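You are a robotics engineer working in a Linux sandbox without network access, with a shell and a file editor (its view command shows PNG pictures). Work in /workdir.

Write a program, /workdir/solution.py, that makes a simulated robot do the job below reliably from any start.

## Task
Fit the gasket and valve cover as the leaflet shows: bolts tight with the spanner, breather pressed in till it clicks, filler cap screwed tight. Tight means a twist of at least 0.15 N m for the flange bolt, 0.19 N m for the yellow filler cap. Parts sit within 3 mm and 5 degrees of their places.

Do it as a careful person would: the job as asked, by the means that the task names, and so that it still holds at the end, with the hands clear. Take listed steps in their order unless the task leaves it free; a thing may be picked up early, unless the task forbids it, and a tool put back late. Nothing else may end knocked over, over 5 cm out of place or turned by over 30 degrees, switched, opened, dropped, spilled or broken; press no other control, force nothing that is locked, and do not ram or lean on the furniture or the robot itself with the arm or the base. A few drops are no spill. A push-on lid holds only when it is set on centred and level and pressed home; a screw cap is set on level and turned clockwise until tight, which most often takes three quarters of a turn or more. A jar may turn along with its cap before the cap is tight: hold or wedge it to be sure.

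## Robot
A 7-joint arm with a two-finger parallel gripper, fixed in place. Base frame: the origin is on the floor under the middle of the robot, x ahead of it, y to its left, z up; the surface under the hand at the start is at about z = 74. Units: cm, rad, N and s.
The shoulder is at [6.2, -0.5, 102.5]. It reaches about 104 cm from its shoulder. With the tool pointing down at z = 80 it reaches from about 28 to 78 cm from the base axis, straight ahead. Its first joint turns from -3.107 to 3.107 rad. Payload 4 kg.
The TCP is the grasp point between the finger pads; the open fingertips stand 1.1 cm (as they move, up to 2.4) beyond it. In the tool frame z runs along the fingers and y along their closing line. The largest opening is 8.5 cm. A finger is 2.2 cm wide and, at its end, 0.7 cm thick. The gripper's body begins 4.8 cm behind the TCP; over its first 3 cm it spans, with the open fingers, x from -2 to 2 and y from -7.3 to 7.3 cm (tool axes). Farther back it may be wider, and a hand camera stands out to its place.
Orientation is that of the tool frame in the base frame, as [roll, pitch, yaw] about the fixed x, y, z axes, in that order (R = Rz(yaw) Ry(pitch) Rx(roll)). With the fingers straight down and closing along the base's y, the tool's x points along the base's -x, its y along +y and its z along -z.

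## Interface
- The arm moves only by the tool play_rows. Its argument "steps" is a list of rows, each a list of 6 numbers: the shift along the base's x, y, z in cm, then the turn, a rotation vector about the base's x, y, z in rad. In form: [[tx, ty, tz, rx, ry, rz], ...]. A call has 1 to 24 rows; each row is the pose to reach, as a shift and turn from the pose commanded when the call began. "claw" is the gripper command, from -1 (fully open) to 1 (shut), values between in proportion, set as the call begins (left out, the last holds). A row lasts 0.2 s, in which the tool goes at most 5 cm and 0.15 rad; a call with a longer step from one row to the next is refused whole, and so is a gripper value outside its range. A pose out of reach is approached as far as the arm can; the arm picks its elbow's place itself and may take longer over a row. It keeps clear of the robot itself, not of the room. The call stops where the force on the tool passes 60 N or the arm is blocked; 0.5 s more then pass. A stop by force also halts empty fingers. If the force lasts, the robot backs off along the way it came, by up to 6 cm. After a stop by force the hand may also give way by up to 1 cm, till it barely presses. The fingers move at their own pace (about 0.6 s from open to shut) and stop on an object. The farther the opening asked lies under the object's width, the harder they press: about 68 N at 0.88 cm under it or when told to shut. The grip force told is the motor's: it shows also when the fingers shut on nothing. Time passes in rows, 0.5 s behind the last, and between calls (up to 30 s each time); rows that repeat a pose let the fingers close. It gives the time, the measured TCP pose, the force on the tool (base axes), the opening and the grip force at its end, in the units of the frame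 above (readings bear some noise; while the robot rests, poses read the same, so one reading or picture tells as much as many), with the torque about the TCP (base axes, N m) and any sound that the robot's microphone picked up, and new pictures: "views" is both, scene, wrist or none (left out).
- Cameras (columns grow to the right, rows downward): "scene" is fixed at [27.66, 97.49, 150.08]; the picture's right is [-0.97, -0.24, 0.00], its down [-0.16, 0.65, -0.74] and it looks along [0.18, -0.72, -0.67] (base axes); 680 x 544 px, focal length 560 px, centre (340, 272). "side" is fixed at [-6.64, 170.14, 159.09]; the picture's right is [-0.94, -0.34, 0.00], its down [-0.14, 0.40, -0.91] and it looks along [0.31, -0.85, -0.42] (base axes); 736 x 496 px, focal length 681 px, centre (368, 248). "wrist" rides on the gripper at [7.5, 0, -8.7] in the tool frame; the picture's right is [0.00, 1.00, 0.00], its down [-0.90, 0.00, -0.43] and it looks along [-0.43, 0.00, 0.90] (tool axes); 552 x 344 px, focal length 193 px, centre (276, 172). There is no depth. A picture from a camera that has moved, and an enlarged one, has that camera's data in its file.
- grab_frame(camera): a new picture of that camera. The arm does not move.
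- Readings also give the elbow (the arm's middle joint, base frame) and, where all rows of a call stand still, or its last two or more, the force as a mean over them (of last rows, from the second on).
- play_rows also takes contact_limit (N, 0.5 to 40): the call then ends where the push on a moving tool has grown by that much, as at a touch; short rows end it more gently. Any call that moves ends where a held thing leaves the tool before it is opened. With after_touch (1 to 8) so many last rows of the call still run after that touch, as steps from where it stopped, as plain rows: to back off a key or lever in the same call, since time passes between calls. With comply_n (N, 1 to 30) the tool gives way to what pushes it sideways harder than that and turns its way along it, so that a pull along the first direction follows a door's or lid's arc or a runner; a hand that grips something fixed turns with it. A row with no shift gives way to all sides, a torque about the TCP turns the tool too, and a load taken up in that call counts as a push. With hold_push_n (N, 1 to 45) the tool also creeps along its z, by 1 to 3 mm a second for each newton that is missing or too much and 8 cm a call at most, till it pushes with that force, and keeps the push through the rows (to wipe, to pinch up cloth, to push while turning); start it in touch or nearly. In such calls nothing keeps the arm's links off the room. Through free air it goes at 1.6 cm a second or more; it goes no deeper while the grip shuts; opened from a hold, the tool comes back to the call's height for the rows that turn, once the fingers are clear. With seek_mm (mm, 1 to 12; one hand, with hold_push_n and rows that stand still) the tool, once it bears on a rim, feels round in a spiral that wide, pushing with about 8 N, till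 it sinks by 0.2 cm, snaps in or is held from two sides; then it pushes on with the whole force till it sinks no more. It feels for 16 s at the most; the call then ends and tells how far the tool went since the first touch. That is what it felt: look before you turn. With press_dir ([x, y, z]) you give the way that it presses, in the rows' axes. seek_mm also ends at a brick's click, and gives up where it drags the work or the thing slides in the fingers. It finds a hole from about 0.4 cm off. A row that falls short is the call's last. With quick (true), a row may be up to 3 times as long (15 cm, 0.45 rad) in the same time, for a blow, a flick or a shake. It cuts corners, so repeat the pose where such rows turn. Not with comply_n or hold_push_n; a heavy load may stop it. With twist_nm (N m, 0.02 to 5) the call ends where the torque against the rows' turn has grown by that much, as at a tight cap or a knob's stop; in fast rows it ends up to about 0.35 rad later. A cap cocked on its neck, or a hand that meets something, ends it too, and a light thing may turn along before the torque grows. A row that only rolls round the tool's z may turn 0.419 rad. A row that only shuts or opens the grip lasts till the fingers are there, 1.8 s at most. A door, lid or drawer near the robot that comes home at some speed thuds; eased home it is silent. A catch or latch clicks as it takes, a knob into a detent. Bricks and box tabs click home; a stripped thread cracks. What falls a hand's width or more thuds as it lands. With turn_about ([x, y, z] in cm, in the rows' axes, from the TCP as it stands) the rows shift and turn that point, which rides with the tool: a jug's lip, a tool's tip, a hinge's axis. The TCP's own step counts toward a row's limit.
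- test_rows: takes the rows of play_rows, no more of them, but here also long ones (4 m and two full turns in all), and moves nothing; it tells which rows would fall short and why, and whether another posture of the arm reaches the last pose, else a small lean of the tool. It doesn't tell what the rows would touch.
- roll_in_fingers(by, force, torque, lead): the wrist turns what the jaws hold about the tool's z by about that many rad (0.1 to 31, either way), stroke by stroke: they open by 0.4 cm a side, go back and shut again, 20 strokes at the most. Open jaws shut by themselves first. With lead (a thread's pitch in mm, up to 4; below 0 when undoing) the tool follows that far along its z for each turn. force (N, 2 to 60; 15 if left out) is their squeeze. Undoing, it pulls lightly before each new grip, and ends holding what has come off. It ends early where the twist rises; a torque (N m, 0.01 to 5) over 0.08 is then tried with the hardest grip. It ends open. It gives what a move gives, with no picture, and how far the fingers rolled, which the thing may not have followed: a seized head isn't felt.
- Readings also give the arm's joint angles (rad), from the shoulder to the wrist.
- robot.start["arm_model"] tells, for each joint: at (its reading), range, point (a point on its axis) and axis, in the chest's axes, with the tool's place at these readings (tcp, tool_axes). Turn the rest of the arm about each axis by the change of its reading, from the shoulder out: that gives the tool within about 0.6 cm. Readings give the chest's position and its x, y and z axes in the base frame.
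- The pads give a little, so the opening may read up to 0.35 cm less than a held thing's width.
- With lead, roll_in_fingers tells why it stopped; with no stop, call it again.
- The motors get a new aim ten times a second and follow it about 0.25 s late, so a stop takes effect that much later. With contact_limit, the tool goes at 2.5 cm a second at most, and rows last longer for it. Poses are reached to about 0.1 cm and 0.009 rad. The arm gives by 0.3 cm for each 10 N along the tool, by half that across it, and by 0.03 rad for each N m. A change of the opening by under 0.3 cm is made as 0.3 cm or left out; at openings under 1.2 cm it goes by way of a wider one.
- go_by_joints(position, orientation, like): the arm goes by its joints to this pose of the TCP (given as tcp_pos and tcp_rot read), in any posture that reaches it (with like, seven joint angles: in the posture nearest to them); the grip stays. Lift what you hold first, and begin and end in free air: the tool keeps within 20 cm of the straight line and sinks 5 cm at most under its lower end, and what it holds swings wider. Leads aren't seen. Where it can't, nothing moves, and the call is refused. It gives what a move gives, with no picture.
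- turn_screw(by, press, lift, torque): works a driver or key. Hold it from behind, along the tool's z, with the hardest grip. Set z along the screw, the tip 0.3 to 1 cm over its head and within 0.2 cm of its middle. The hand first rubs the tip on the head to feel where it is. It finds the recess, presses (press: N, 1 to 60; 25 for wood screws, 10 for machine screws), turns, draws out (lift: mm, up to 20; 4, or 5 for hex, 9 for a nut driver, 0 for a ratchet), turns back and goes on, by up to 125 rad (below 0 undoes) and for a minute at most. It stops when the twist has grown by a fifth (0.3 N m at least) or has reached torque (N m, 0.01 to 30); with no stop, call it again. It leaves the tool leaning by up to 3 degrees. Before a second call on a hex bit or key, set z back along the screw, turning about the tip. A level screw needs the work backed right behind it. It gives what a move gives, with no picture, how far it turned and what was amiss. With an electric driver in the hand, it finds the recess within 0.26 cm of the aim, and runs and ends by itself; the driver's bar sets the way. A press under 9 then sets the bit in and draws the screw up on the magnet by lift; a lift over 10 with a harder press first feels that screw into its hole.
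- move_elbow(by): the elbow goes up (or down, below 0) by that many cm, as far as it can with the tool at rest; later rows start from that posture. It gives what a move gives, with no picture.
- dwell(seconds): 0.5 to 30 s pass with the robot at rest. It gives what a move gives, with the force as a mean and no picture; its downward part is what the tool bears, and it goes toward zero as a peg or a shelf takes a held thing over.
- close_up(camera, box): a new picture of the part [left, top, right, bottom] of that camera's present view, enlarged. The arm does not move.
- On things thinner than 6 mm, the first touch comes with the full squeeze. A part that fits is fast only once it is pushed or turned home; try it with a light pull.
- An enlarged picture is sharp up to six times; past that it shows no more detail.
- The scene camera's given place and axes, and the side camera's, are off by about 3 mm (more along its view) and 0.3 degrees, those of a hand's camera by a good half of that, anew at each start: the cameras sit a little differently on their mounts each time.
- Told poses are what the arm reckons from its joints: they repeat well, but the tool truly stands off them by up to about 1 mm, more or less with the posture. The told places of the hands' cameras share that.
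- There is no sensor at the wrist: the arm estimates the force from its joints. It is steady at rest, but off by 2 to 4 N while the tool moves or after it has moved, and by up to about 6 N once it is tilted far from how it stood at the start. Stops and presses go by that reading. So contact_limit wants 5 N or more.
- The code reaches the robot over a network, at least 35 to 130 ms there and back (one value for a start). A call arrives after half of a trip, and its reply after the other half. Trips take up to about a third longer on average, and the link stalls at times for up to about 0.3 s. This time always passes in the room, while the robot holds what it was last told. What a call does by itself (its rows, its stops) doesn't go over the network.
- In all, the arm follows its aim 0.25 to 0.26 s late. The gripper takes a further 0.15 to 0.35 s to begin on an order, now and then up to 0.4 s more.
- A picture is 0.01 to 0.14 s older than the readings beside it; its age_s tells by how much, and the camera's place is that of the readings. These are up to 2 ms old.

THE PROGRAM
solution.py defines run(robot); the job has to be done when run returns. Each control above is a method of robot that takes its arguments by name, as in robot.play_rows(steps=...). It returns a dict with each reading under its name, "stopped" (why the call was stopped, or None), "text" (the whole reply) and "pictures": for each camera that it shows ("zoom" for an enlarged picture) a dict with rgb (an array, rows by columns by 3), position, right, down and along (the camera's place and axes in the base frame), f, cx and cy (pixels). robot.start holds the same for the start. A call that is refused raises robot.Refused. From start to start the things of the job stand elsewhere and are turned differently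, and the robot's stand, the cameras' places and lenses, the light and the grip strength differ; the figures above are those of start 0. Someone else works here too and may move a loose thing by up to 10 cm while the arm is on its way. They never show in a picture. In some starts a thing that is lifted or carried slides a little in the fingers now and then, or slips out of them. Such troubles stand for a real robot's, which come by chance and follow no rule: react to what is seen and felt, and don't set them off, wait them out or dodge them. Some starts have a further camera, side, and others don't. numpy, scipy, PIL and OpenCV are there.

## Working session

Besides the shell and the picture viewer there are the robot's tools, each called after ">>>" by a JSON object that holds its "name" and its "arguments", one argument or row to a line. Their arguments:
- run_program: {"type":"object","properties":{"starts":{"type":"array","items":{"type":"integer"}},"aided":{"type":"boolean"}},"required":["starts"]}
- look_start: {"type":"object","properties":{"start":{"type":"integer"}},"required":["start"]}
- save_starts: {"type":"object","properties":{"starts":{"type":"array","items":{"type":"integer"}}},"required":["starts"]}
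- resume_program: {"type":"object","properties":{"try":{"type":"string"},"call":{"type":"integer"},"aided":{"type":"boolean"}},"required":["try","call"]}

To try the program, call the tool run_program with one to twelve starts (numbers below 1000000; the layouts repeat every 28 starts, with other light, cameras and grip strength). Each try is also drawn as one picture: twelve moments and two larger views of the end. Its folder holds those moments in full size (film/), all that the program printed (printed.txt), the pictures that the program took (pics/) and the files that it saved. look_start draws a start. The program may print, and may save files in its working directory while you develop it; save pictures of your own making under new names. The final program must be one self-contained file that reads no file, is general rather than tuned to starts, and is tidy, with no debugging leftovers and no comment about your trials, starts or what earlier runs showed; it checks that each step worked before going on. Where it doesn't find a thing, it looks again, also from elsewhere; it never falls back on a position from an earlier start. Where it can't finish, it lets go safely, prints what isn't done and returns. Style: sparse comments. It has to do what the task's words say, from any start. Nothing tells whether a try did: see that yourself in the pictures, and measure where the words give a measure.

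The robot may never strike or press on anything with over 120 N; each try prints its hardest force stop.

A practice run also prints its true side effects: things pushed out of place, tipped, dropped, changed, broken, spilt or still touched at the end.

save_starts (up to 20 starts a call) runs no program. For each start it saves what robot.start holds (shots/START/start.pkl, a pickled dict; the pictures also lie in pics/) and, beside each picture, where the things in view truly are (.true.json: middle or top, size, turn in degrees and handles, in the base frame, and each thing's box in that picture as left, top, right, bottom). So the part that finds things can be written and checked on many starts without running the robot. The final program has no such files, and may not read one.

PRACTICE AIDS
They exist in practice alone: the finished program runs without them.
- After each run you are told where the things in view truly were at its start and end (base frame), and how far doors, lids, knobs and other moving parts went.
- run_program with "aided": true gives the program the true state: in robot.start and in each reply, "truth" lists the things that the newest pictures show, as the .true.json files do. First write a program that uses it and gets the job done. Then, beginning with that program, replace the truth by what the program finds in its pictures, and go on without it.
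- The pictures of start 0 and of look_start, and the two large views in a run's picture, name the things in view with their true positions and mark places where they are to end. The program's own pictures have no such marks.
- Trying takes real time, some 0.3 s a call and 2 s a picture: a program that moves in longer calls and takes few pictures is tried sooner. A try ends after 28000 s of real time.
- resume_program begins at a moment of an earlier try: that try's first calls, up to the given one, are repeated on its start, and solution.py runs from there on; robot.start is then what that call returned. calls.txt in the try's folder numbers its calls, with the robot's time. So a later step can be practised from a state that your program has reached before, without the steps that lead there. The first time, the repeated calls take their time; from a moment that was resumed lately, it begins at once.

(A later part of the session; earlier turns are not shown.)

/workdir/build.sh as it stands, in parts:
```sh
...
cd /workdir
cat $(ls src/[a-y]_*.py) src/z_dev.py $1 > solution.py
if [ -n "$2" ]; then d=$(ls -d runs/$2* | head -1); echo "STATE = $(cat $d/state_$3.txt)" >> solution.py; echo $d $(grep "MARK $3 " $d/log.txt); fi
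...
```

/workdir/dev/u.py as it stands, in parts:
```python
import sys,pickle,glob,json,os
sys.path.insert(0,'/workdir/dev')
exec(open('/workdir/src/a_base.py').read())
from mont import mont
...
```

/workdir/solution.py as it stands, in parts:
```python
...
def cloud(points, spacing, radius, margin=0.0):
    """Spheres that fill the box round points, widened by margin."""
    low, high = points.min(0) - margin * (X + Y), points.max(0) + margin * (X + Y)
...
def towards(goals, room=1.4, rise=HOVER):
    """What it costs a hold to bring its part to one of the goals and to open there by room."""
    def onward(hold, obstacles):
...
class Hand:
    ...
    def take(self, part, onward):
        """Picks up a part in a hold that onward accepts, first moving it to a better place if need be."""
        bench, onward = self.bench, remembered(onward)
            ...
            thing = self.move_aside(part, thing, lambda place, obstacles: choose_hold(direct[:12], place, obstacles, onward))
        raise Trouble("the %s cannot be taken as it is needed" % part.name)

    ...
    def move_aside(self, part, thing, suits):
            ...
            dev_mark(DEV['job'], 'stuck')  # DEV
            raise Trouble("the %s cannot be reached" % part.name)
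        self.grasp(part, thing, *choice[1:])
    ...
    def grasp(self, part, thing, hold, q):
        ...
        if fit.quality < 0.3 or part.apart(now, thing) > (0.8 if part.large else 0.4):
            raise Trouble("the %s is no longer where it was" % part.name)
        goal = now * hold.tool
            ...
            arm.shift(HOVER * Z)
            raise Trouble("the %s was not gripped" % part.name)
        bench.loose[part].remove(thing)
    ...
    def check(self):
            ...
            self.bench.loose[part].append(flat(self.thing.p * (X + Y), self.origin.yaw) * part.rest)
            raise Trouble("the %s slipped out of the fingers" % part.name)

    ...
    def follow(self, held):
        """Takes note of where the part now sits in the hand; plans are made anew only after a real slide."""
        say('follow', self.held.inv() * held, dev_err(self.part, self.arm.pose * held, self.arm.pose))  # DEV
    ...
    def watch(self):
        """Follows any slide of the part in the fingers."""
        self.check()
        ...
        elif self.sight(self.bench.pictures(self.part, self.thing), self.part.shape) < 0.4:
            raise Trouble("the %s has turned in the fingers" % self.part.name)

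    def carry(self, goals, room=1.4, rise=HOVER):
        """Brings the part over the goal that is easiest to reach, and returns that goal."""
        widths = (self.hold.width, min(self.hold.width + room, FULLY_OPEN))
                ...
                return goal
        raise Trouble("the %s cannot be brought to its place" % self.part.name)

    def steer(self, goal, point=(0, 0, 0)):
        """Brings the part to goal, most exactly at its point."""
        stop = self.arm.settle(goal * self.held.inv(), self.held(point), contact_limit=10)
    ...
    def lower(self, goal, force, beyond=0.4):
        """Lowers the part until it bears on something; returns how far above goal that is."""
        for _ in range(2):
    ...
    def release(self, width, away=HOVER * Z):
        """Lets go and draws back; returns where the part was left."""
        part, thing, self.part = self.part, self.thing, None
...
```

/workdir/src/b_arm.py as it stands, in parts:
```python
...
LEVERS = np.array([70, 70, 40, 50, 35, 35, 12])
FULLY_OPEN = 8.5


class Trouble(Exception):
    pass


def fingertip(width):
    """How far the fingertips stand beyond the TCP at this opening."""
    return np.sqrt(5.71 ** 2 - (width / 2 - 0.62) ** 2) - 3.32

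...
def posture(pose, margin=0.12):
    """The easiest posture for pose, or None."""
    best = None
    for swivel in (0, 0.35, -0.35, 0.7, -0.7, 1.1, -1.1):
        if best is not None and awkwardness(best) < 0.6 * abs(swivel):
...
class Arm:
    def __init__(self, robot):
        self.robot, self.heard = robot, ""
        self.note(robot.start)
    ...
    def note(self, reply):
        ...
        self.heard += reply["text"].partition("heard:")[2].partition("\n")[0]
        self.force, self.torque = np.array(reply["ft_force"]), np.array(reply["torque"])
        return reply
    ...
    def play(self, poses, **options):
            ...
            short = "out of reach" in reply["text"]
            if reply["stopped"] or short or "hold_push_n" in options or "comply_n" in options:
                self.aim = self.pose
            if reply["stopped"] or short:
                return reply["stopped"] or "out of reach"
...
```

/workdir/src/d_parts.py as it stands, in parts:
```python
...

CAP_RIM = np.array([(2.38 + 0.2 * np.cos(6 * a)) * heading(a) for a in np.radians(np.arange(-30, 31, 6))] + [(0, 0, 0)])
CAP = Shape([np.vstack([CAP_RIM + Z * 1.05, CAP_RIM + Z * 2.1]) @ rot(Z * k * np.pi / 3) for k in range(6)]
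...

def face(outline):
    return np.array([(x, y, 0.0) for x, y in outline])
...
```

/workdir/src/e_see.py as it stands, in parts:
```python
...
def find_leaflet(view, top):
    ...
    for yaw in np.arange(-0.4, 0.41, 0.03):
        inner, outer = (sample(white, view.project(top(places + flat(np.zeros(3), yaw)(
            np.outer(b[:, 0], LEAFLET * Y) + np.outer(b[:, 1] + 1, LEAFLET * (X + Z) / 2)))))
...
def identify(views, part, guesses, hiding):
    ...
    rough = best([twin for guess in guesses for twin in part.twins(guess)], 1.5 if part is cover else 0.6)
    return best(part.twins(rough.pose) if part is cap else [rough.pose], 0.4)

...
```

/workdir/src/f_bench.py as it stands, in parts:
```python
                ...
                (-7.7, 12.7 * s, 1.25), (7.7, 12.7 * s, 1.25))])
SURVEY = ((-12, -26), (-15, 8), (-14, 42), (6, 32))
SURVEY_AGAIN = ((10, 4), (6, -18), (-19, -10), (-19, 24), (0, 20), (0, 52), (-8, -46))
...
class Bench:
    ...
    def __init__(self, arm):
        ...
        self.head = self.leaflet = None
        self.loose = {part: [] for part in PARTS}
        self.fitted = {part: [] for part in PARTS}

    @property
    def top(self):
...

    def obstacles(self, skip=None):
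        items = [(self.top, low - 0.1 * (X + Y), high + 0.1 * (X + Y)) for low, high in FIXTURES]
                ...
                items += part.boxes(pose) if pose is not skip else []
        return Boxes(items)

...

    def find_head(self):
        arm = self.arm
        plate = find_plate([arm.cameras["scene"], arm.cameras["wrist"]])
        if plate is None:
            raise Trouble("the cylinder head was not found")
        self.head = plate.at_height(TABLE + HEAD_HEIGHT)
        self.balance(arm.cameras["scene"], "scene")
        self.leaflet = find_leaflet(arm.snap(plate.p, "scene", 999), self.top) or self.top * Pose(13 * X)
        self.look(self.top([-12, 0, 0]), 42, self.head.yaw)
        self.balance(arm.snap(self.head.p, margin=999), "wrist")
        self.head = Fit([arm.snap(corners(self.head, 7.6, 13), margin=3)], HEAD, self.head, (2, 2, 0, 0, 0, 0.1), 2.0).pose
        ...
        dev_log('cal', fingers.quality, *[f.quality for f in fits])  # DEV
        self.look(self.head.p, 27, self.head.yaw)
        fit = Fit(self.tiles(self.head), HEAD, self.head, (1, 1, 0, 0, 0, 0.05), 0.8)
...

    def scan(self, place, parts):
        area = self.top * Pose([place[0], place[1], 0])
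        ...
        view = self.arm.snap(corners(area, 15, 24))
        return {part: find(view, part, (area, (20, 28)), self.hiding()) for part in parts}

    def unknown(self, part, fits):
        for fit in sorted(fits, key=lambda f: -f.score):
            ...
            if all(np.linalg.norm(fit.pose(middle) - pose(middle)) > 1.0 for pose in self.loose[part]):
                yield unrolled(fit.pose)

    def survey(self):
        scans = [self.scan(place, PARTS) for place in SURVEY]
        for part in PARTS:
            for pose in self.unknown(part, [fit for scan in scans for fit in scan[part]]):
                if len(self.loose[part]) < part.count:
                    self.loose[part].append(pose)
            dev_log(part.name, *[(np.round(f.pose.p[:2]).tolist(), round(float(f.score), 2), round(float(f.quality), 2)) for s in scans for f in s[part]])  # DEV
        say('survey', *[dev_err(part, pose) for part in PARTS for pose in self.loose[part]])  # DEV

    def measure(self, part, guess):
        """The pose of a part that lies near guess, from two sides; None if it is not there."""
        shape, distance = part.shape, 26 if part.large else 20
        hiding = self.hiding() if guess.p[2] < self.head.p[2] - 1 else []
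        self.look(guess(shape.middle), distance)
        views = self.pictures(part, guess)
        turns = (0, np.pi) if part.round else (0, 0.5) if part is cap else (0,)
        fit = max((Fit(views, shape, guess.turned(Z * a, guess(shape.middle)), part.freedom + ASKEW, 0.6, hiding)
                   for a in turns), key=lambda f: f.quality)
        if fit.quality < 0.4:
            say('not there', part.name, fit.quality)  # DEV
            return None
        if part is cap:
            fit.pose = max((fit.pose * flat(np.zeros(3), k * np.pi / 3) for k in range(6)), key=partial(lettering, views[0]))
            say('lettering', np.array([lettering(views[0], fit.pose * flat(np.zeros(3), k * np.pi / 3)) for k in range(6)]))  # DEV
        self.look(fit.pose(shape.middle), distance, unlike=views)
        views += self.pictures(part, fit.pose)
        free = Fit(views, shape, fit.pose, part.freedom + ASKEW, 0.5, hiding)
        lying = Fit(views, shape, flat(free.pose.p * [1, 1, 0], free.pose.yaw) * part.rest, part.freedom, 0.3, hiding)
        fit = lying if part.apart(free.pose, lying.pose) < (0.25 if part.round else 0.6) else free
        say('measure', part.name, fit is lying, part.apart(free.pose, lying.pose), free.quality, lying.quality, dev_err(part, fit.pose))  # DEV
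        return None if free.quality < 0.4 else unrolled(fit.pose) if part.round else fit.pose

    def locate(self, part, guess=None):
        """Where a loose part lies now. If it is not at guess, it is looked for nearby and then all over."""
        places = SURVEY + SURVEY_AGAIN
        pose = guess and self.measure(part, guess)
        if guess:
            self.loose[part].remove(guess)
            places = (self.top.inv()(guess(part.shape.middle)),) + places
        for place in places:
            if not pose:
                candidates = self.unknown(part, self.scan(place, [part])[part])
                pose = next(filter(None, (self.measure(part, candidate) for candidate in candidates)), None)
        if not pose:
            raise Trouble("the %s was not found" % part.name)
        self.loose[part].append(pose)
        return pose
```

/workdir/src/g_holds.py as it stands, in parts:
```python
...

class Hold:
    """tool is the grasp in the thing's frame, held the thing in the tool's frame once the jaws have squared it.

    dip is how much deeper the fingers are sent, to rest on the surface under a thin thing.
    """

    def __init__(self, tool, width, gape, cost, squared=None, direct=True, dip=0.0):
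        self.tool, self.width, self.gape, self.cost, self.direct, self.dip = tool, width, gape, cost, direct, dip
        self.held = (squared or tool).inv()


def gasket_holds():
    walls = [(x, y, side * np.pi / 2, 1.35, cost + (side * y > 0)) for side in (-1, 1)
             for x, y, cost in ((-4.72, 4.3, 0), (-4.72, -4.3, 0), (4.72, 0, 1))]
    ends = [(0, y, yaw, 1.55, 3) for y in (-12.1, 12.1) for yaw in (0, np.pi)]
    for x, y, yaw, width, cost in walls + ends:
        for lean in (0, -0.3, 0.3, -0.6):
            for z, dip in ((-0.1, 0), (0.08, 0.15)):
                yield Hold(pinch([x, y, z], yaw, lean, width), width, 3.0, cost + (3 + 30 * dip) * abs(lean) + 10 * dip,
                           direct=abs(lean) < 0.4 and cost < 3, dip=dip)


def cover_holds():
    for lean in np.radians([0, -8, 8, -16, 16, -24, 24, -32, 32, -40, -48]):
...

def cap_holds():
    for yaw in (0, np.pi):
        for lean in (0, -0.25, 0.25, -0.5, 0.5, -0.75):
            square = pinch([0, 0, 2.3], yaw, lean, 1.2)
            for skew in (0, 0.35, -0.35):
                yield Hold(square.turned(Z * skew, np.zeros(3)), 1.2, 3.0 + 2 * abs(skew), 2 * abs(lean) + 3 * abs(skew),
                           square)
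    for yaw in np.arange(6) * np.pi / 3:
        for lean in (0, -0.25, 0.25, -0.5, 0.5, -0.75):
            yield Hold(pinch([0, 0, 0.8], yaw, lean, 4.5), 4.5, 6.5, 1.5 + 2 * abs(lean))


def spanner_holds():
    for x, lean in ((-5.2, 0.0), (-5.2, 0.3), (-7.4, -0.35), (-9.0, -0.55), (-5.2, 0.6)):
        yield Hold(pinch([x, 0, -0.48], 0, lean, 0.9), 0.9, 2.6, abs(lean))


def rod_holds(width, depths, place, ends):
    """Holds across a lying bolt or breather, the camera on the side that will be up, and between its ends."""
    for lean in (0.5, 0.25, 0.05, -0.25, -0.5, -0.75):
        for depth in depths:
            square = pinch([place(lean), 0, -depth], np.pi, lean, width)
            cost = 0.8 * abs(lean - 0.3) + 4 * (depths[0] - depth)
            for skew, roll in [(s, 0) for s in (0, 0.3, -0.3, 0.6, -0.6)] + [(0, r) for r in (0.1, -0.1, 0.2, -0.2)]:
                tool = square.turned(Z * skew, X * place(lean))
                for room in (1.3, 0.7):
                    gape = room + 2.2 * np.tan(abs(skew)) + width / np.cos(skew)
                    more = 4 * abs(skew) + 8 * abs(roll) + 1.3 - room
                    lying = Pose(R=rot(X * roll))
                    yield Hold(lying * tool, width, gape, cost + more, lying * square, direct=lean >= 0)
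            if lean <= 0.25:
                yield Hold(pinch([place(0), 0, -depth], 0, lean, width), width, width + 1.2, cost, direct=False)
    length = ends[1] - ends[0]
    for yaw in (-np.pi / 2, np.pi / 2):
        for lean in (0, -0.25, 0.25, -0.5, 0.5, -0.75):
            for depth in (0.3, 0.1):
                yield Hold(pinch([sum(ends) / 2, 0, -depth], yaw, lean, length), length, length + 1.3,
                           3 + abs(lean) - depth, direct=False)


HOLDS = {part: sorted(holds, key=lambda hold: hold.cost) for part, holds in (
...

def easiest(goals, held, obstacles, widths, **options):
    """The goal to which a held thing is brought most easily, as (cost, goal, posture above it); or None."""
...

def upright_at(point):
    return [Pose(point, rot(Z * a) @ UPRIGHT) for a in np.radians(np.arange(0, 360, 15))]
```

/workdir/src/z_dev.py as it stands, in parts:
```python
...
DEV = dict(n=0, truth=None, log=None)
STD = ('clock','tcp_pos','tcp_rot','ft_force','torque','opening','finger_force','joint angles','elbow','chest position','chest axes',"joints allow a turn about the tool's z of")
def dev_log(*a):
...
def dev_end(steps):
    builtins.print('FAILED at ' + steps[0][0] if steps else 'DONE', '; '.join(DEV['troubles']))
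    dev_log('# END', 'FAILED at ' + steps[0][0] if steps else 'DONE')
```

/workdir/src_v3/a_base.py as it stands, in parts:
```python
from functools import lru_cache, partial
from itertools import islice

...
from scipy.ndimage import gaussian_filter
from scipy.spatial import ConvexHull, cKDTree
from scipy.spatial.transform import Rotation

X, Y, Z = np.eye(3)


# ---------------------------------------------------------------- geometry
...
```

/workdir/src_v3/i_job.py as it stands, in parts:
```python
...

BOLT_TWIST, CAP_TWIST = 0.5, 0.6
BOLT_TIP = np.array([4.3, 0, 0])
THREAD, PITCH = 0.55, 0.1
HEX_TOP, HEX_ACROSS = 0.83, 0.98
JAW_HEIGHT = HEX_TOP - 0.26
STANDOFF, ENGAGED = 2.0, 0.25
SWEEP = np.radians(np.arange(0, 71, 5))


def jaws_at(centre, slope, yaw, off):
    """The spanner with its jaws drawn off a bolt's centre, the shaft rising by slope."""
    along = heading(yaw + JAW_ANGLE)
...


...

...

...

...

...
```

```bash
cd /workdir && for s in 0 2 8 12 14; do grep -h "^# left\|^# pressed\|^# at " runs/024_start$s/log.txt | tr '\n' ' ' | cut -c1-260; echo; done; W=175 dev/lg.sh 24_2 19 20 "screw_cap|^#" | cut -c1-150 | head -24;  grep -h "^# aim fil" runs/024*/log.txt; grep -h -B1 "^# rolled" runs/024_start2/log.txt | head -4 | cut -c1-300
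```

```text
# left 0.33 # pressed  43.7 [([62.0, 6.5, 87.5], -91.0, 1)] # at [0.03, 0.09, 0.04] 

# left 0.64 # pressed  snap 16.0 [([67.0, -3.5, 87.3], -105.0, 1)] # at [-0.03, 0.13, 0.05] 

# left 0.82 # pressed  snap 19.8 [([61.9, 1.4, 87.4], -59.0, 1)] # at [-0.09, 0.15, 0.02] 

# left 0.89 # pressed  snap 12.3 [([62.0, 6.4, 87.2], -97.0, 1)] # at [0.08, 0.09, -0.04] 

# left 0.59 # pressed  snap 11.3 [([44.9, -42.7, 87.3], -135.0, 1)] # at [0.05, 0.06, 0.02] 

# over 0.0 [0.21, 0.85, 0.0, 0.92, 0.0, 1.37, 0.84]
PIC 146 wrist ['pictures', 'screw_cap', 'f', 'attempt']
# cap <[0.04, 0.22, 0.0] [0.0, 0.0, 0.1]> 0.78 [([66.9, 13.2, 87.9], -120.0, 0)]
719 1830.7 play {'contact_limit': 10} [67.12, 13.09, 91.03] [3.142, -0.002, 1.042] F [-2.0, -0.9, 1.6] T [0.23, -0.39, -0.01] o 3.17 0.0   settle/scre
720 1832.4 play {'claw': 1.0} [66.95, 13.22, 91.06] [-3.138, 0.0, 1.049] F [-4.6, -1.5, 2.5] T [0.39, -0.23, -0.04] o 1.2 69.8  ['mean force: [-3.61, 
721 1837.8 play {'hold_push_n': 6, 'twist_nm': 0.5} [66.95, 13.23, 90.85] [-3.14, 0.0, -2.091] F [-8.5, -0.9, 5.9] T [0.42, -0.51, 0.04] o 1.2 69.5   
# 721 1837.8 play {'hold_push_n': 6, 'twist_nm': 0.5} [66.95, 13.23, 90.85] [-3.14, 0.0, -2.091] F [-8.5, -0.9, 5.9] T [0.42, -0.51, 0.04] o 1.2 69.5 
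# [([66.9, 13.2, 87.7], 60.0, 0)]
722 1840.0 play {'claw': -0.32} [66.95, 13.22, 90.84] [-3.138, 0.0, -2.093] F [-3.0, -2.2, 0.1] T [0.5, -0.54, 0.0] o 5.59 0.1  ['mean force: [-3.02, 
723 1845.4 play {} [67.24, 13.0, 90.6] [3.138, 0.001, -0.456] F [0.6, -2.0, 1.0] T [0.38, -0.01, -0.12] o 5.59 0.1   screw_cap/f q [0.318, 0.878, 0.26
724 1850.4 play {} [67.26, 12.99, 90.57] [3.138, 0.004, 1.044] F [-1.1, -1.0, 1.8] T [0.21, -0.16, -0.06] o 5.59 0.0   screw_cap/f q [0.182, 0.874, -0
725 1852.4 play {'claw': 1.0} [66.98, 13.23, 90.76] [-3.136, 0.002, 1.047] F [-6.5, 1.7, 5.8] T [0.28, -0.2, -0.14] o 1.2 69.5  ['mean force: [-4.58, 
726 1857.8 play {'hold_push_n': 6, 'twist_nm': 0.5} [66.95, 13.18, 90.55] [3.136, 0.004, -2.093] F [-10.1, 0.7, 5.7] T [0.26, -0.53, -0.17] o 1.2 70.1
# 726 1857.8 play {'hold_push_n': 6, 'twist_nm': 0.5} [66.95, 13.18, 90.55] [3.136, 0.004, -2.093] F [-10.1, 0.7, 5.7] T [0.26, -0.53, -0.17] o 1.2 70
# [([66.9, 13.2, 87.5], -120.0, 0)]
727 1860.0 play {'claw': -0.32} [66.94, 13.19, 90.57] [3.138, 0.004, -2.093] F [-2.1, -0.5, 2.3] T [0.18, -0.31, -0.22] o 5.59 0.0  ['mean force: [-2.
728 1865.4 play {} [67.47, 12.87, 90.39] [-3.138, -0.003, -0.456] F [-1.3, -0.4, 1.6] T [0.11, -0.17, -0.12] o 5.59 0.0   screw_cap/f q [0.295, 0.876,
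729 1870.4 play {} [67.45, 12.89, 90.36] [-3.14, -0.005, 1.046] F [-1.4, 1.4, 1.3] T [-0.08, -0.26, 0.05] o 5.59 0.0   screw_cap/f q [0.155, 0.881, -0
730 1872.2 play {'claw': 1.0} [66.98, 13.24, 90.54] [-3.129, -0.004, 1.049] F [-10.7, 2.5, 5.9] T [0.1, -0.03, -0.12] o 1.2 69.7  ['mean force: [-7.59
731 1878.0 play {'hold_push_n': 6, 'twist_nm': 0.5} [66.94, 13.2, 90.35] [3.138, 0.0, -2.081] F [-13.1, -2.1, 6.7] T [0.68, -0.2, 0.23] o 1.2 69.3   s
# 731 1878.0 play {'hold_push_n': 6, 'twist_nm': 0.5} [66.94, 13.2, 90.35] [3.138, 0.0, -2.081] F [-13.1, -2.1, 6.7] T [0.68, -0.2, 0.23] o 1.2 69.3  
# [([66.9, 13.2, 87.3], 61.0, 0)]
732 1880.5 play {'claw': -0.32} [66.94, 13.19, 90.35] [3.138, 0.0, -2.081] F [-1.1, -3.6, 2.1] T [0.59, -0.2, -0.12] o 5.59 0.1  ['mean force: [-1.14,
733 1885.8 play {} [67.62, 12.79, 90.17] [-3.135, -0.002, -0.45] F [-1.9, -1.2, 2.9] T [0.31, -0.3, -0.02] o 5.59 0.0   screw_cap/f q [0.276, 0.88, 0.
# aim fil(-1,0,0;0) -0.07
# aim fil(-1,0,0;0) -0.07
# aim fil(0,0,0;0) -0.01
# aim fil(0,0,-1;2) 0.25
133 317.4 roll {'by': 10.4, 'force': 7, 'torque': 0.06, 'lead': 1.0} [60.63, 14.44, 88.56] [-3.133, 0.001, -0.197] F [-1.1, -1.4, 0.9] T [0.22, -0.21, -0.15] o 1.56 0.1  ['mean force: [-1.07, -1.36, 0.87]', 'fingers rolled: 10.402', 'strokes: 5'] run_down/f q [0.305, 0.737, 0.099, 1.3, -0.084, 1.107
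# rolled 10.4 False
--
135 364.2 roll {'by': 10.4, 'force': 7, 'torque': 0.06, 'lead': 1.0} [60.57, 14.56, 88.44] [-3.138, -0.004, -1.168] F [-1.7, -1.8, 0.6] T [0.36, -0.21, -0.11] o 1.56 0.1  ['mean force: [-1.74, -1.61, 0.66]', 'fingers rolled: 10.402', 'strokes: 5'] run_down/f q [0.424, 0.747, 0.307, 1.311, -0.229, 1.
```

```bash
cd /workdir && cat > /tmp/e5.py <<'EOF'
import sys; sys.path.insert(0,'/workdir/dev')
from ed import *
sub('b_arm.py','''class Trouble(Exception):
    pass
''','''class Trouble(Exception):
    """A step went wrong and may be tried again."""


class Missing(Trouble):
    """A thing was looked for all over, in vain."""
''')
sub('b_arm.py','self.robot, self.heard = robot, ""','self.robot, self.heard, self.dropped = robot, "", False')
sub('b_arm.py','''        self.force, self.torque =''','''        self.dropped |= "left the tool" in reply["text"]
        self.force, self.torque =''')
sub('b_arm.py','''            if reply["stopped"] or short or "hold_push_n" in options or "comply_n" in options:
                self.aim = self.pose
''','''            if reply["stopped"] or short or "seek_mm" in options:
                self.aim = self.pose
            elif "hold_push_n" in options:
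                self.aim = self.aim.at_height(self.pose.p[2] - GIVE * options["hold_push_n"])
''')
sub('b_arm.py','FULLY_OPEN = 8.5\n','FULLY_OPEN = 8.5\nGIVE = 0.03  # cm for each newton along the tool\n')
cut('d_parts.py','CAP_RIM =','def face(','''CAP_RIM = np.array([(2.4 + 0.2 * np.cos(6 * a)) * heading(a) for a in np.radians(np.arange(-30, 31, 6))] + [(0, 0, 0)])
CAP = Shape([np.vstack([CAP_RIM + Z * 1.02, CAP_RIM + Z * 2.08]) @ rot(Z * k * np.pi / 3) for k in range(6)]
            + [cuboid((-2.14, -0.56, 2), (2.14, 0.56, 3.38), 0.2), post(0, 0, [(0, 1.35), (0.25, 1.58), (1.1, 1.58)])],
            yellow_cue)


''')
sub('e_see.py','return best(part.twins(rough.pose) if part is cap else [rough.pose], 0.4)','return best(part.twins(rough.pose), 0.4)')

sub('f_bench.py','''        self.fitted = {part: [] for part in PARTS}
''','''        self.fitted = {part: [] for part in PARTS}
        self.lost = {}
''')
sub('f_bench.py','def obstacles(self, skip=None):','def obstacles(self, skip=None, extra=()):')
sub('f_bench.py','return Boxes(items)','return Boxes(items + list(extra))')
cut('f_bench.py','    def find_head(self)','        self.head = plate.at_height','''    def find_head(self):
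        arm = self.arm
        plate = find_plate([arm.cameras["scene"], arm.cameras["wrist"]])
        for turn in (0.7, -1.4, 0.7):
            if plate is None:
                arm.play([arm.aim.turned(Z * a, SHOULDER) for a in np.linspace(0, turn, 24)], contact_limit=25)
                plate = find_plate([arm.snap(arm.pose.p, camera, 999) for camera in ("scene", "wrist")])
        if plate is None:
            raise Missing("the cylinder head was not found")
''')
cut('f_bench.py','        self.look(self.head.p, 27, self.head.yaw)','    def scan(','''        fit = Fit(self.ear_views(self.head), HEAD, self.head, (1, 1, 0, 0, 0, 0.05), 0.8)
        say('head', fit.pose, fit.quality, 'corr', arm.correction["wrist"], 'block', fit.pose.inv() * block)  # DEV
        if fit.quality < 0.3:
            raise Trouble("the cylinder head was not seen clearly")
        self.head = fit.pose

    def ear_views(self, frame):
        """Enlarged pictures of the four bolt holes, with the hand turned either way so that its errors cancel."""
        views = []
        for turn in (-1.4, 1.4):
            if self.look(frame.p, 30, self.head.yaw + turn, views[:1]):
                views += [self.arm.snap(frame([0.8 * x, y, 0]), margin=4) for x, y in BOLT_HOLES]
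        if not views:
            raise Trouble("the cylinder head cannot be looked at")
        return views

    def pictures(self, part, pose):
        if not part.large:
            return [self.arm.snap(pose(part.shape.points), margin=1.5)]
        height = part.shape.points[:, 2].max()
        return [self.arm.snap(pose(cuboid((-7.6, 3 * s, 0), (7.6, 13 * s, height))), margin=1) for s in (-1, 1)]

''')
sub('f_bench.py','yield unrolled(fit.pose)','yield part.plain(fit.pose)')
cut('f_bench.py','    def measure(self',None,'''    def measure(self, part, guess):
        """The pose of a part that lies near guess, from two or three sides; None if it is not there."""
        views, middle = [], part.shape.middle
        hiding = self.hiding() if guess(middle)[2] < self.head.p[2] - 2 else []
        for sides in (1, 2, 3):
            if self.look(guess(middle), 26 if part.large else 20, unlike=views):
                views += self.pictures(part, guess)
            if not views:
                break
            score, *others = match(views, part, self.obstacles()) if sides == 3 else (0,)
            fit = identify(views, part, [guess] + others, hiding)
            say('measure', part.name, sides, fit.quality, float(score), dev_err(part, fit.pose))  # DEV
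            if fit.quality > 0.35:
                guess = part.plain(fit.pose)
            if sides > 1 and fit.quality > part.sure - 0.15 * (score > 0.12):
                rest = min((flat(guess.p * (X + Y), guess.yaw) * r for r in part.rests), key=partial(part.apart, guess))
                rest = part.plain(Fit(views, part.shape, rest, part.freedom, 0.3, hiding).pose)
                say('rest', part.apart(guess, rest), dev_err(part, rest))  # DEV
                return rest if part.apart(guess, rest) < (0.25 if part.round else 0.6) else guess
        return None

    def search(self, part, place):
        """Looks round a place for a part that may lie any way up and on top of anything."""
        above = np.r_[place[:2], TABLE + 40]
        target = above - Z * (min(self.obstacles().hit(above, -Z[None])[0][0], 40) - 1)
        views, rejected = [], []
        for _ in range(3):
            if self.look(target, 42, unlike=views):
                views.append(self.arm.snap(circle(target, 24 if part.large else 19)))
        while views and len(rejected) < 3:
            score, guess = match(views, part, self.obstacles(extra=rejected))
            say('search', part.name, len(views), float(score), guess, dev_err(part, guess))  # DEV
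            if score < (0.04 if part is bolt else 0.1):
                break
            pose = self.measure(part, guess)
            if pose:
                return pose
            rejected.append((guess, part.shape.points.min(0), part.shape.points.max(0)))
        return None

    def locate(self, part, guess=None):
        """Where a loose part lies now. If it is not at guess, it is looked for nearby and then all over."""
        if guess:
            self.loose[part].remove(guess)
            self.lost[part] = guess(part.shape.middle)
        pose = guess and self.measure(part, guess)
        last = self.lost.get(part, self.head.p)
        places = [last] + [self.top([x, y, 0]) for x, y in SURVEY + SURVEY_AGAIN]
        for place in sorted(places, key=lambda p: np.linalg.norm(p - last)):
            pose = pose or self.search(part, place)
        if not pose:
            raise Missing("the %s was not found" % part.name)
        self.lost.pop(part, None)
        self.loose[part] = [other for other in self.loose[part] if part.apart(other, pose) > 1] + [pose]
        return pose
''')
sub('f_bench.py','''    def scan(self, place, parts):''','''    def scan(self, place):''')
sub('f_bench.py','for part in parts}','for part in PARTS}')
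cut('f_bench.py','    def unknown(self','            dev_log(part.name','''    def survey(self):
        scans = [self.scan(place) for place in SURVEY]
        for part in PARTS:
            middle, known = part.shape.middle, self.loose[part]
            for fit in sorted((fit for scan in scans for fit in scan[part]), key=lambda f: -f.score):
                if len(known) < part.count and all(np.linalg.norm(fit.pose(middle) - p(middle)) > 1 for p in known):
                    known.append(part.plain(fit.pose))
''')

cut('g_holds.py','class Hold:','def cover_holds','''class Hold:
    """tool is the grasp in the thing's frame, held the thing in the tool's frame once the jaws have squared it.

    A hold that is not direct serves only to lay the thing down somewhere better.
    """

    def __init__(self, tool, width, gape, cost, squared=None, direct=True):
        self.tool, self.width, self.gape, self.cost, self.direct = tool, width, gape, cost, direct
        self.held = (squared or tool).inv()


def gasket_holds():
    walls = [(x, y, side * np.pi / 2, 1.35, cost + (side * y > 0)) for side in (-1, 1)
             for x, y, cost in ((-4.72, 4.3, 0), (-4.72, -4.3, 0), (4.72, 0, 1))]
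    ends = [(0, y, yaw, 1.55, 3) for y in (-12.1, 12.1) for yaw in (0, np.pi)]
    for (x, y, yaw, width, cost), lean in product(walls + ends, (0, -0.3, 0.3, -0.6)):
        direct = abs(lean) < 0.4 and cost < 3
        yield Hold(pinch([x, y, -0.1], yaw, lean, width), width, 3.0, cost + 3 * abs(lean), direct=direct)
        yield Hold(pinch([x, y, 0.07], yaw, lean, width), width, width + 0.9, 2 + cost + 5 * abs(lean), direct=direct)


''')
cut('g_holds.py','def cap_holds','def easiest','''def cap_holds():
    for yaw, lean, skew in product((0, np.pi), (0, -0.25, 0.25, -0.5, 0.5, -0.75), (0, 0.35, -0.35)):
        square = pinch([0, 0, 2.3], yaw, lean, 1.2)
        yield Hold(flat(ORIGIN, skew) * square, 1.2, 3.0 + 2 * abs(skew), 2 * abs(lean) + 3 * abs(skew), square)
    for k, lean in product(range(12), np.arange(-11, 13) * np.pi / 12):
        width, tool = (4.6, 5.15)[k % 2], pinch(ORIGIN, k * np.pi / 6, lean, 5)
        tool = tool.shifted(1.55 * Z - tool(Z * (fingertip(width) - 0.75)))
        yield Hold(tool, width, width + 1.6, 1.5 + k % 2 + 2 * abs(lean), direct=abs(lean) < 0.8)


def spanner_holds():
    for side in (Pose(), OVER):
        for x, lean in ((-5.2, 0.0), (-5.2, 0.3), (-7.4, -0.35), (-9.0, -0.55), (-5.2, 0.6)):
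            yield Hold(side * pinch([x, 0, -0.71], 0, lean, 0.9), 0.9, 2.6, abs(lean))
        for x, yaw, lean, depth, gape in product((-7.4, -5.2, -9.8, -2.8, -12.4), (0, np.pi),
                                                 (0, -0.3, 0.3, -0.6, 0.6), (0.7, 0.41), (2.6, 1.7)):
            yield Hold(side * pinch([x, 0, -depth], yaw, lean, 0.8), 1.0 + 0.03 * x, gape,
                       4 + 0.3 * abs(x + 7) + 2 * abs(lean) - depth - gape, direct=False)


def rod_holds(sites, ends):
    """Holds across a bolt or breather at sites (x, width, depths), and between its ends.

    The direct ones are at the first site, with the camera on the side that will be up.
    """
    rolls = [0.1, -0.1, 0.2, -0.2] + list(np.arange(1, 12) * np.pi / 6)
    turns = [(skew, 0) for skew in (0, 0.3, -0.3, 0.6, -0.6)] + [(0, roll) for roll in rolls]
    for (k, (x, width, depths)), yaw, lean in product(enumerate(sites), (np.pi, 0),
                                                      (1.25, 0.85, 0.5, 0.25, 0.05, -0.25, -0.5, -0.75)):
        place = x + (k == 0) * np.sign(x) * 0.3 * np.sin(2 * abs(lean))
        for depth in depths[:1 if lean > 0.5 else None]:
            square = pinch([place, 0, -depth], yaw, lean, width)
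            cost = 0.8 * abs(lean - 0.3) + 4 * (depths[0] - depth) + 1.5 * (k > 0) + (lean > 0.5)
            for (skew, roll), room in product(turns, (1.3, 0.7)):
                if not (k and abs(skew) > 0.3) and (roll < 0.3 or (depth, room) == (depths[0], 1.3)):
                    yield Hold(Pose(R=rot(X * roll)) * square.turned(Z * skew, X * place), width,
                               room + 2.2 * np.tan(abs(skew)) + width / np.cos(skew),
                               cost + 4 * abs(skew) + 8 * min(abs(roll), 0.3) + 1.3 - room,
                               square, direct=k == 0 and yaw > 0 and lean > 0)
    length = ends[1] - ends[0]
    stances = [(0, lean) for lean in (0, -0.25, 0.25, -0.5, 0.5, -0.75)] + list(product((-0.65, 0.65), (0, -0.1, 0.1)))
    for yaw, (aside, lean), depth in product((-np.pi / 2, np.pi / 2), stances, (0.5, 0.3, 0.12)):
        yield Hold(pinch([sum(ends) / 2, aside, -depth], yaw, lean, length), length, length + 1.3,
                   3.5 + abs(lean) + 2 * abs(aside) - depth, direct=False)


HOLDS = {part: sorted(holds, key=lambda hold: hold.cost) for part, holds in (
    (gasket, gasket_holds()), (cover, cover_holds()), (cap, cap_holds()), (spanner, spanner_holds()),
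    (bolt, rod_holds([(1.3, 0.58, (0.42, 0.3, 0.18)), (3.0, 0.58, (0.28, 0.14)), (4.3, 0.58, (0.2, 0.1)),
                      (-1.35, 1.05, (0.55, 0.3))], (-0.83, 4.3))),
    (breather, rod_holds([(-1.45, 1.9, (0.75, 0.5, 0.25)), (-3.4, 1.0, (0.7, 0.3)), (1.35, 1.17, (0.7, 0.3))],
                         (-3.4, 1.2))))}


def way_out(tool):
    """The steepest direction in which the fingers pass by what is between them."""
    return unit(Z - tool.R[:, 1] * tool.R[2, 1])


def ease(pose, obstacles, widths, rise=HOVER, clearance=0.04):
    """How awkward it is to come down to pose, and the posture above it; None if it cannot be done."""
    if pose.R[2, 2] > 0.1 or abs(pose.R[2, 1]) > 0.85:
        return None
    spheres, up = np.vstack([hand_spheres(round(w, 1)) for w in widths]), way_out(pose)
    needed = clearance + 0.6 * ramp(spheres[:, 2], 0.0, -7.0)
    tips = spheres[spheres[:, 2] > 0]
    if obstacles.gaps(carried(pose, tips)).min() < clearance:
        return None
    gaps = obstacles.gaps(carried(pose, spheres)) - needed
    q = posture(pose) if gaps.min() >= 0 else None
    above = None if q is None else follow(q, between(pose, pose.shifted(rise * up), 2))
    if above is None or obstacles.to_arm(q, HAND_BODY) < 0.6 or obstacles.to_arm(above, spheres) < 0.3:
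        return None
    passing = min(obstacles.gaps(carried(pose.shifted(d * up), tips)).min() for d in (0.35, rise / 2))
    tight = max(1.0 - gaps[spheres[:, 2] < -2].min(), 0) + 4 * max(0.35 - passing, 0)
    return (max(awkwardness(q), awkwardness(above)) + tight, above) if passing > 0 else None


''')
cut('g_holds.py','    best = None\n    for hold in holds','def upright_at','''    best, feasible = None, 0
    for hold in holds:
        if best and hold.cost >= best[0] or feasible > 15:
            break
        way = ease(thing * hold.tool, obstacles, (hold.width, hold.gape))
        later = way and onward(hold, obstacles)
        feasible += later is not None
        if later is not None and (not best or hold.cost + way[0] + later < best[0]):
            best = hold.cost + way[0] + later, hold, way[1]
    return best


''')
sub('a_base.py','from itertools import islice','from itertools import islice, product')
sub('a_base.py','ConvexHull, cKDTree','ConvexHull')
sub('a_base.py','X, Y, Z = np.eye(3)\n','X, Y, Z = np.eye(3)\nORIGIN = np.zeros(3)\n')
for f in ('b_arm.py','e_see.py','g_holds.py'): sub(f,'np.zeros(3)','ORIGIN')
EOF
python3 /tmp/e5.py
cat > src/h_hand.py <<'EOF'


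# ---------------------------------------------------------------- taking and setting down

def cloud(points, spacing, radius, margin=0.0):
    """Spheres that fill the box round points, widened by margin."""
    low, high = points.min(0) - margin * (X + Y), points.max(0) + margin * (X + Y)
    return balls(*[np.linspace(a, b, int(np.ceil((b - a) / spacing)) + 1) for a, b in zip(low, high)], radius)


def towards(goals, room=1.4, rise=HOVER):
    """What it costs a hold to bring its part to one of the goals and to open there by room."""
    def onward(hold, obstacles):
        way = easiest(goals, hold.held, obstacles, (hold.width, min(hold.width + room, FULLY_OPEN)), rise=rise)
        return way and way[0]

    return onward


def remembered(onward):
    memo = {}

    def cost(hold, obstacles):
        key = tuple(np.round(hold.held(np.eye(3)).ravel(), 1))
        if key not in memo:
            memo[key] = onward(hold, obstacles)
        return memo[key]

    return cost


def laid(part, places, held, width):
    """The places, tipped as far as the hand's lean demands and raised till part and fingers clear the bench."""
    result = []
    for place in places:
        fingers = (place * held.inv()).R[:, 2]
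        excess = np.arccos(np.clip(-fingers[2], -1, 1)) - 0.87
        if excess > (1.5 if part.size < 10 else 0):
            continue
        place = place.turned(unit(np.cross(Z, fingers)) * excess) if excess > 0 else place
        tips = carried(place * held.inv(), hand_spheres(round(width, 1)))
        lowest = min(place(part.shape.points)[:, 2].min(), (tips[:, 2] - tips[:, 3]).min() - 0.06)
        result.append(place if part is spanner else place.shifted((TABLE - lowest) * Z))
    return result


class Hand:
    def __init__(self, arm, bench):
        self.arm, self.bench = arm, bench
        self.part = self.width = self.held = self.gripped = self.planned = self.likeness = self.origin = None
        self.blocked = []

    @property
    def thing(self):
        return self.arm.pose * self.held

    def holds(self, part, thing):
        """The part's holds, but for those in which the hand has met something."""
        marks = 5 * np.eye(3)
        return [hold for hold in HOLDS[part]
                if all(np.abs(thing(hold.tool(marks)) - tool(marks)).max() > 0.7 for tool in self.blocked)]

    def take(self, part, onward):
        """Picks up a part in a hold that onward accepts, first moving it to a better place if need be."""
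        bench, onward = self.bench, remembered(onward)

        def direct(thing, obstacles, count=None):
            return choose_hold([h for h in self.holds(part, thing) if h.direct][:count], thing, obstacles, onward)

        def effort(thing):
            obstacles = bench.obstacles(thing)
            choice = direct(thing, obstacles)
            return choice[0] if choice else 50 + (not choose_hold(HOLDS[part], thing, obstacles, lambda *_: 0))

        thing = None if part in bench.lost else min(bench.loose[part], key=effort, default=None)
        for _ in range(5):
            thing = bench.locate(part, thing)
            choice = direct(thing, bench.obstacles(thing))
            if choice:
                return self.grasp(part, thing, *choice[1:])
            thing = self.move_aside(part, thing, partial(direct, count=12)) or self.make_room(part, thing)
        raise Trouble("the %s cannot be taken as it is needed" % part.name)

    def free_places(self, part, near, obstacles):
        top, middle, rest = self.bench.top, part.shape.middle * (X + Y), part.rests[0]
        if part is spanner:
            yield from part.twins(top * flat([*SPANNER_REST, -TABLE], -np.pi / 2) * rest.shifted(-middle))
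            return
        lying = rest.shifted(Z * (TABLE - rest(part.shape.points)[:, 2].min()) - middle)
        footprint = cloud(lying(part.shape.points) * (X + Y) + Z * (TABLE + 0.4), 1.0, 0.3, 1.2 if part.large else 3.5)
        spots = [top([x, y, -TABLE]) for x in range(-16, 9, 3) for y in range(-50, 51, 3)]
        spots.sort(key=lambda p: np.linalg.norm((p - near)[:2]) + 2 * abs(np.linalg.norm((p - SHOULDER)[:2]) - 54))
        for p in spots:
            if obstacles.gaps(np.r_[p + Z * (TABLE + 7.1), 7.0][None]) > 0:
                for yaw in np.arange(12) * np.pi / 6:
                    if obstacles.gaps(carried(flat(p, yaw), footprint)).min() > 0:
                        yield flat(p, yaw) * lying

    def move_aside(self, part, thing, suits=lambda *_: True):
        """Lays a part down in a free place that suits; returns where, or None if it cannot be reached."""
        obstacles = self.bench.obstacles(thing)
        places = list(islice((p for p in self.free_places(part, thing.p, obstacles) if suits(p, obstacles)), 24))
        onward = remembered(lambda hold, _: towards(laid(part, places, hold.held, hold.width))(hold, obstacles))
        choice = choose_hold(self.holds(part, thing), thing, obstacles, onward)
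        say('aside', part.name, len(places), bool(choice))  # DEV
        if not choice:
            return None
        self.grasp(part, thing, *choice[1:])
        return self.put_down(places)

    def make_room(self, part, thing):
        """Moves away a loose neighbour of a part that cannot be reached."""
        bench, spheres = self.bench, carried(thing, cloud(part.shape.points, 1.5, 0))
        near = [(Boxes(other.boxes(pose)).gaps(spheres).min(), other, pose)
                for other in PARTS for pose in bench.loose[other] if pose is not thing]
        for gap, other, pose in sorted(near, key=lambda n: n[0]):
            if gap < 3 and self.move_aside(other, bench.locate(other, pose)):
                return thing
        dev_mark(DEV['job'], 'stuck')  # DEV
        raise Trouble("the %s cannot be reached" % part.name)

    def grasp(self, part, thing, hold, q):
        arm, bench, up = self.arm, self.bench, HOVER * way_out(thing * hold.tool)
        arm.grip(hold.gape)
        bench.go((thing * hold.tool).shifted(up), q)
        fit = Fit(bench.pictures(part, thing), part.shape.moved(Pose(R=thing.R)), Pose(thing.p), FLAT_FREEDOM, 0.4)
        now = fit.pose * Pose(R=thing.R)
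        say('grasp', part.name, HOLDS[part].index(hold), hold.cost, hold.gape, hold.tool, 'hover', thing.inv() * now, fit.quality)  # DEV
        if fit.quality < 0.3 or part.apart(now, thing) > (0.8 if part.large else 0.45):
            raise Trouble("the %s is no longer where it was" % part.name)
        if part.round and abs(thing.R[2, 0]) > 0.8:
            now.R = thing.R
        goal = now * hold.tool
        arm.settle(goal, contact_limit=10)
        if np.linalg.norm(arm.pose.p - goal.p) > 0.25:
            self.blocked.append(goal)
        else:
            spare = arm.pose(Z * fingertip(hold.width))[2] - TABLE
            if part in (gasket, spanner) and spare < 0.25:
                arm.shift(-(spare + 0.05) * Z)
            arm.grip(hold.width - 0.35 if part is gasket else 0)
        if abs(arm.opening - hold.width) > 0.3:
            last()  # DEV
            arm.grip(hold.gape)
            arm.shift(up)
            raise Trouble("the %s was not gripped" % part.name)
        bench.loose[part].remove(thing)
        self.part, self.width, self.origin, self.blocked, arm.dropped = part, arm.opening, now, [], False
        self.held = self.gripped = hold.held.shifted(arm.pose.inv()(goal.p) * (X + Z))
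        self.planned = hold.held
        self.likeness = None if part.large else Likeness(self.picture(), part.shape.placed(self.thing))
        caught = arm.shift(up, step=0.8, contact_limit=25)
        self.check()
        if caught:
            arm.line(goal, contact_limit=25)
            self.release(hold.gape, up)
            self.blocked.append(goal)
            raise Trouble("the %s does not come free" % part.name)

    def check(self):
        arm, part = self.arm, self.part
        if arm.dropped or arm.opening < 0.15:
            self.part, self.bench.lost[part] = None, self.thing(part.shape.middle)
            raise Trouble("the %s slipped out of the fingers" % part.name)
        if abs(arm.opening - self.width) > 0.35:
            self.width = arm.opening
            raise Trouble("the %s has shifted in the fingers" % part.name)

    def picture(self):
        return self.arm.snap((self.arm.pose * self.gripped)(self.part.shape.points), margin=1.2)

    def follow(self, held):
        """Takes note of where the part now sits in the hand; plans are made anew only after a real slide."""
        say('follow', self.held.inv() * held, dev_err(self.part, self.arm.pose * held, self.arm.pose))  # DEV
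        self.held = held
        change = self.planned * held.inv()
        if np.linalg.norm(change.p) > 0.4 or np.linalg.norm(rotvec(change.R)) > 0.06:
            self.planned = held

    def sight(self, views):
        """Fits the held part, which can slide and pitch between the pads; returns whether it was seen well."""
        pads = Pose(Z * (fingertip(self.arm.opening) - 0.5))
        shape, freedom, reach, needed = self.part.shape, (0.6, 0.04, 0.4, 0.02, 0.2, 0.02), 0.6, 0.4
        if self.part is spanner:
            shape, freedom, reach, needed = Shape(JAWS, any_edge), (0.4, 0.03, 0.04, 0.01, 0.1, 0.01), 0.3, 0.7
            pads.R = self.held.R
        fit = Fit(views, shape.moved(pads.inv() * self.held), self.arm.pose * pads, freedom, reach)
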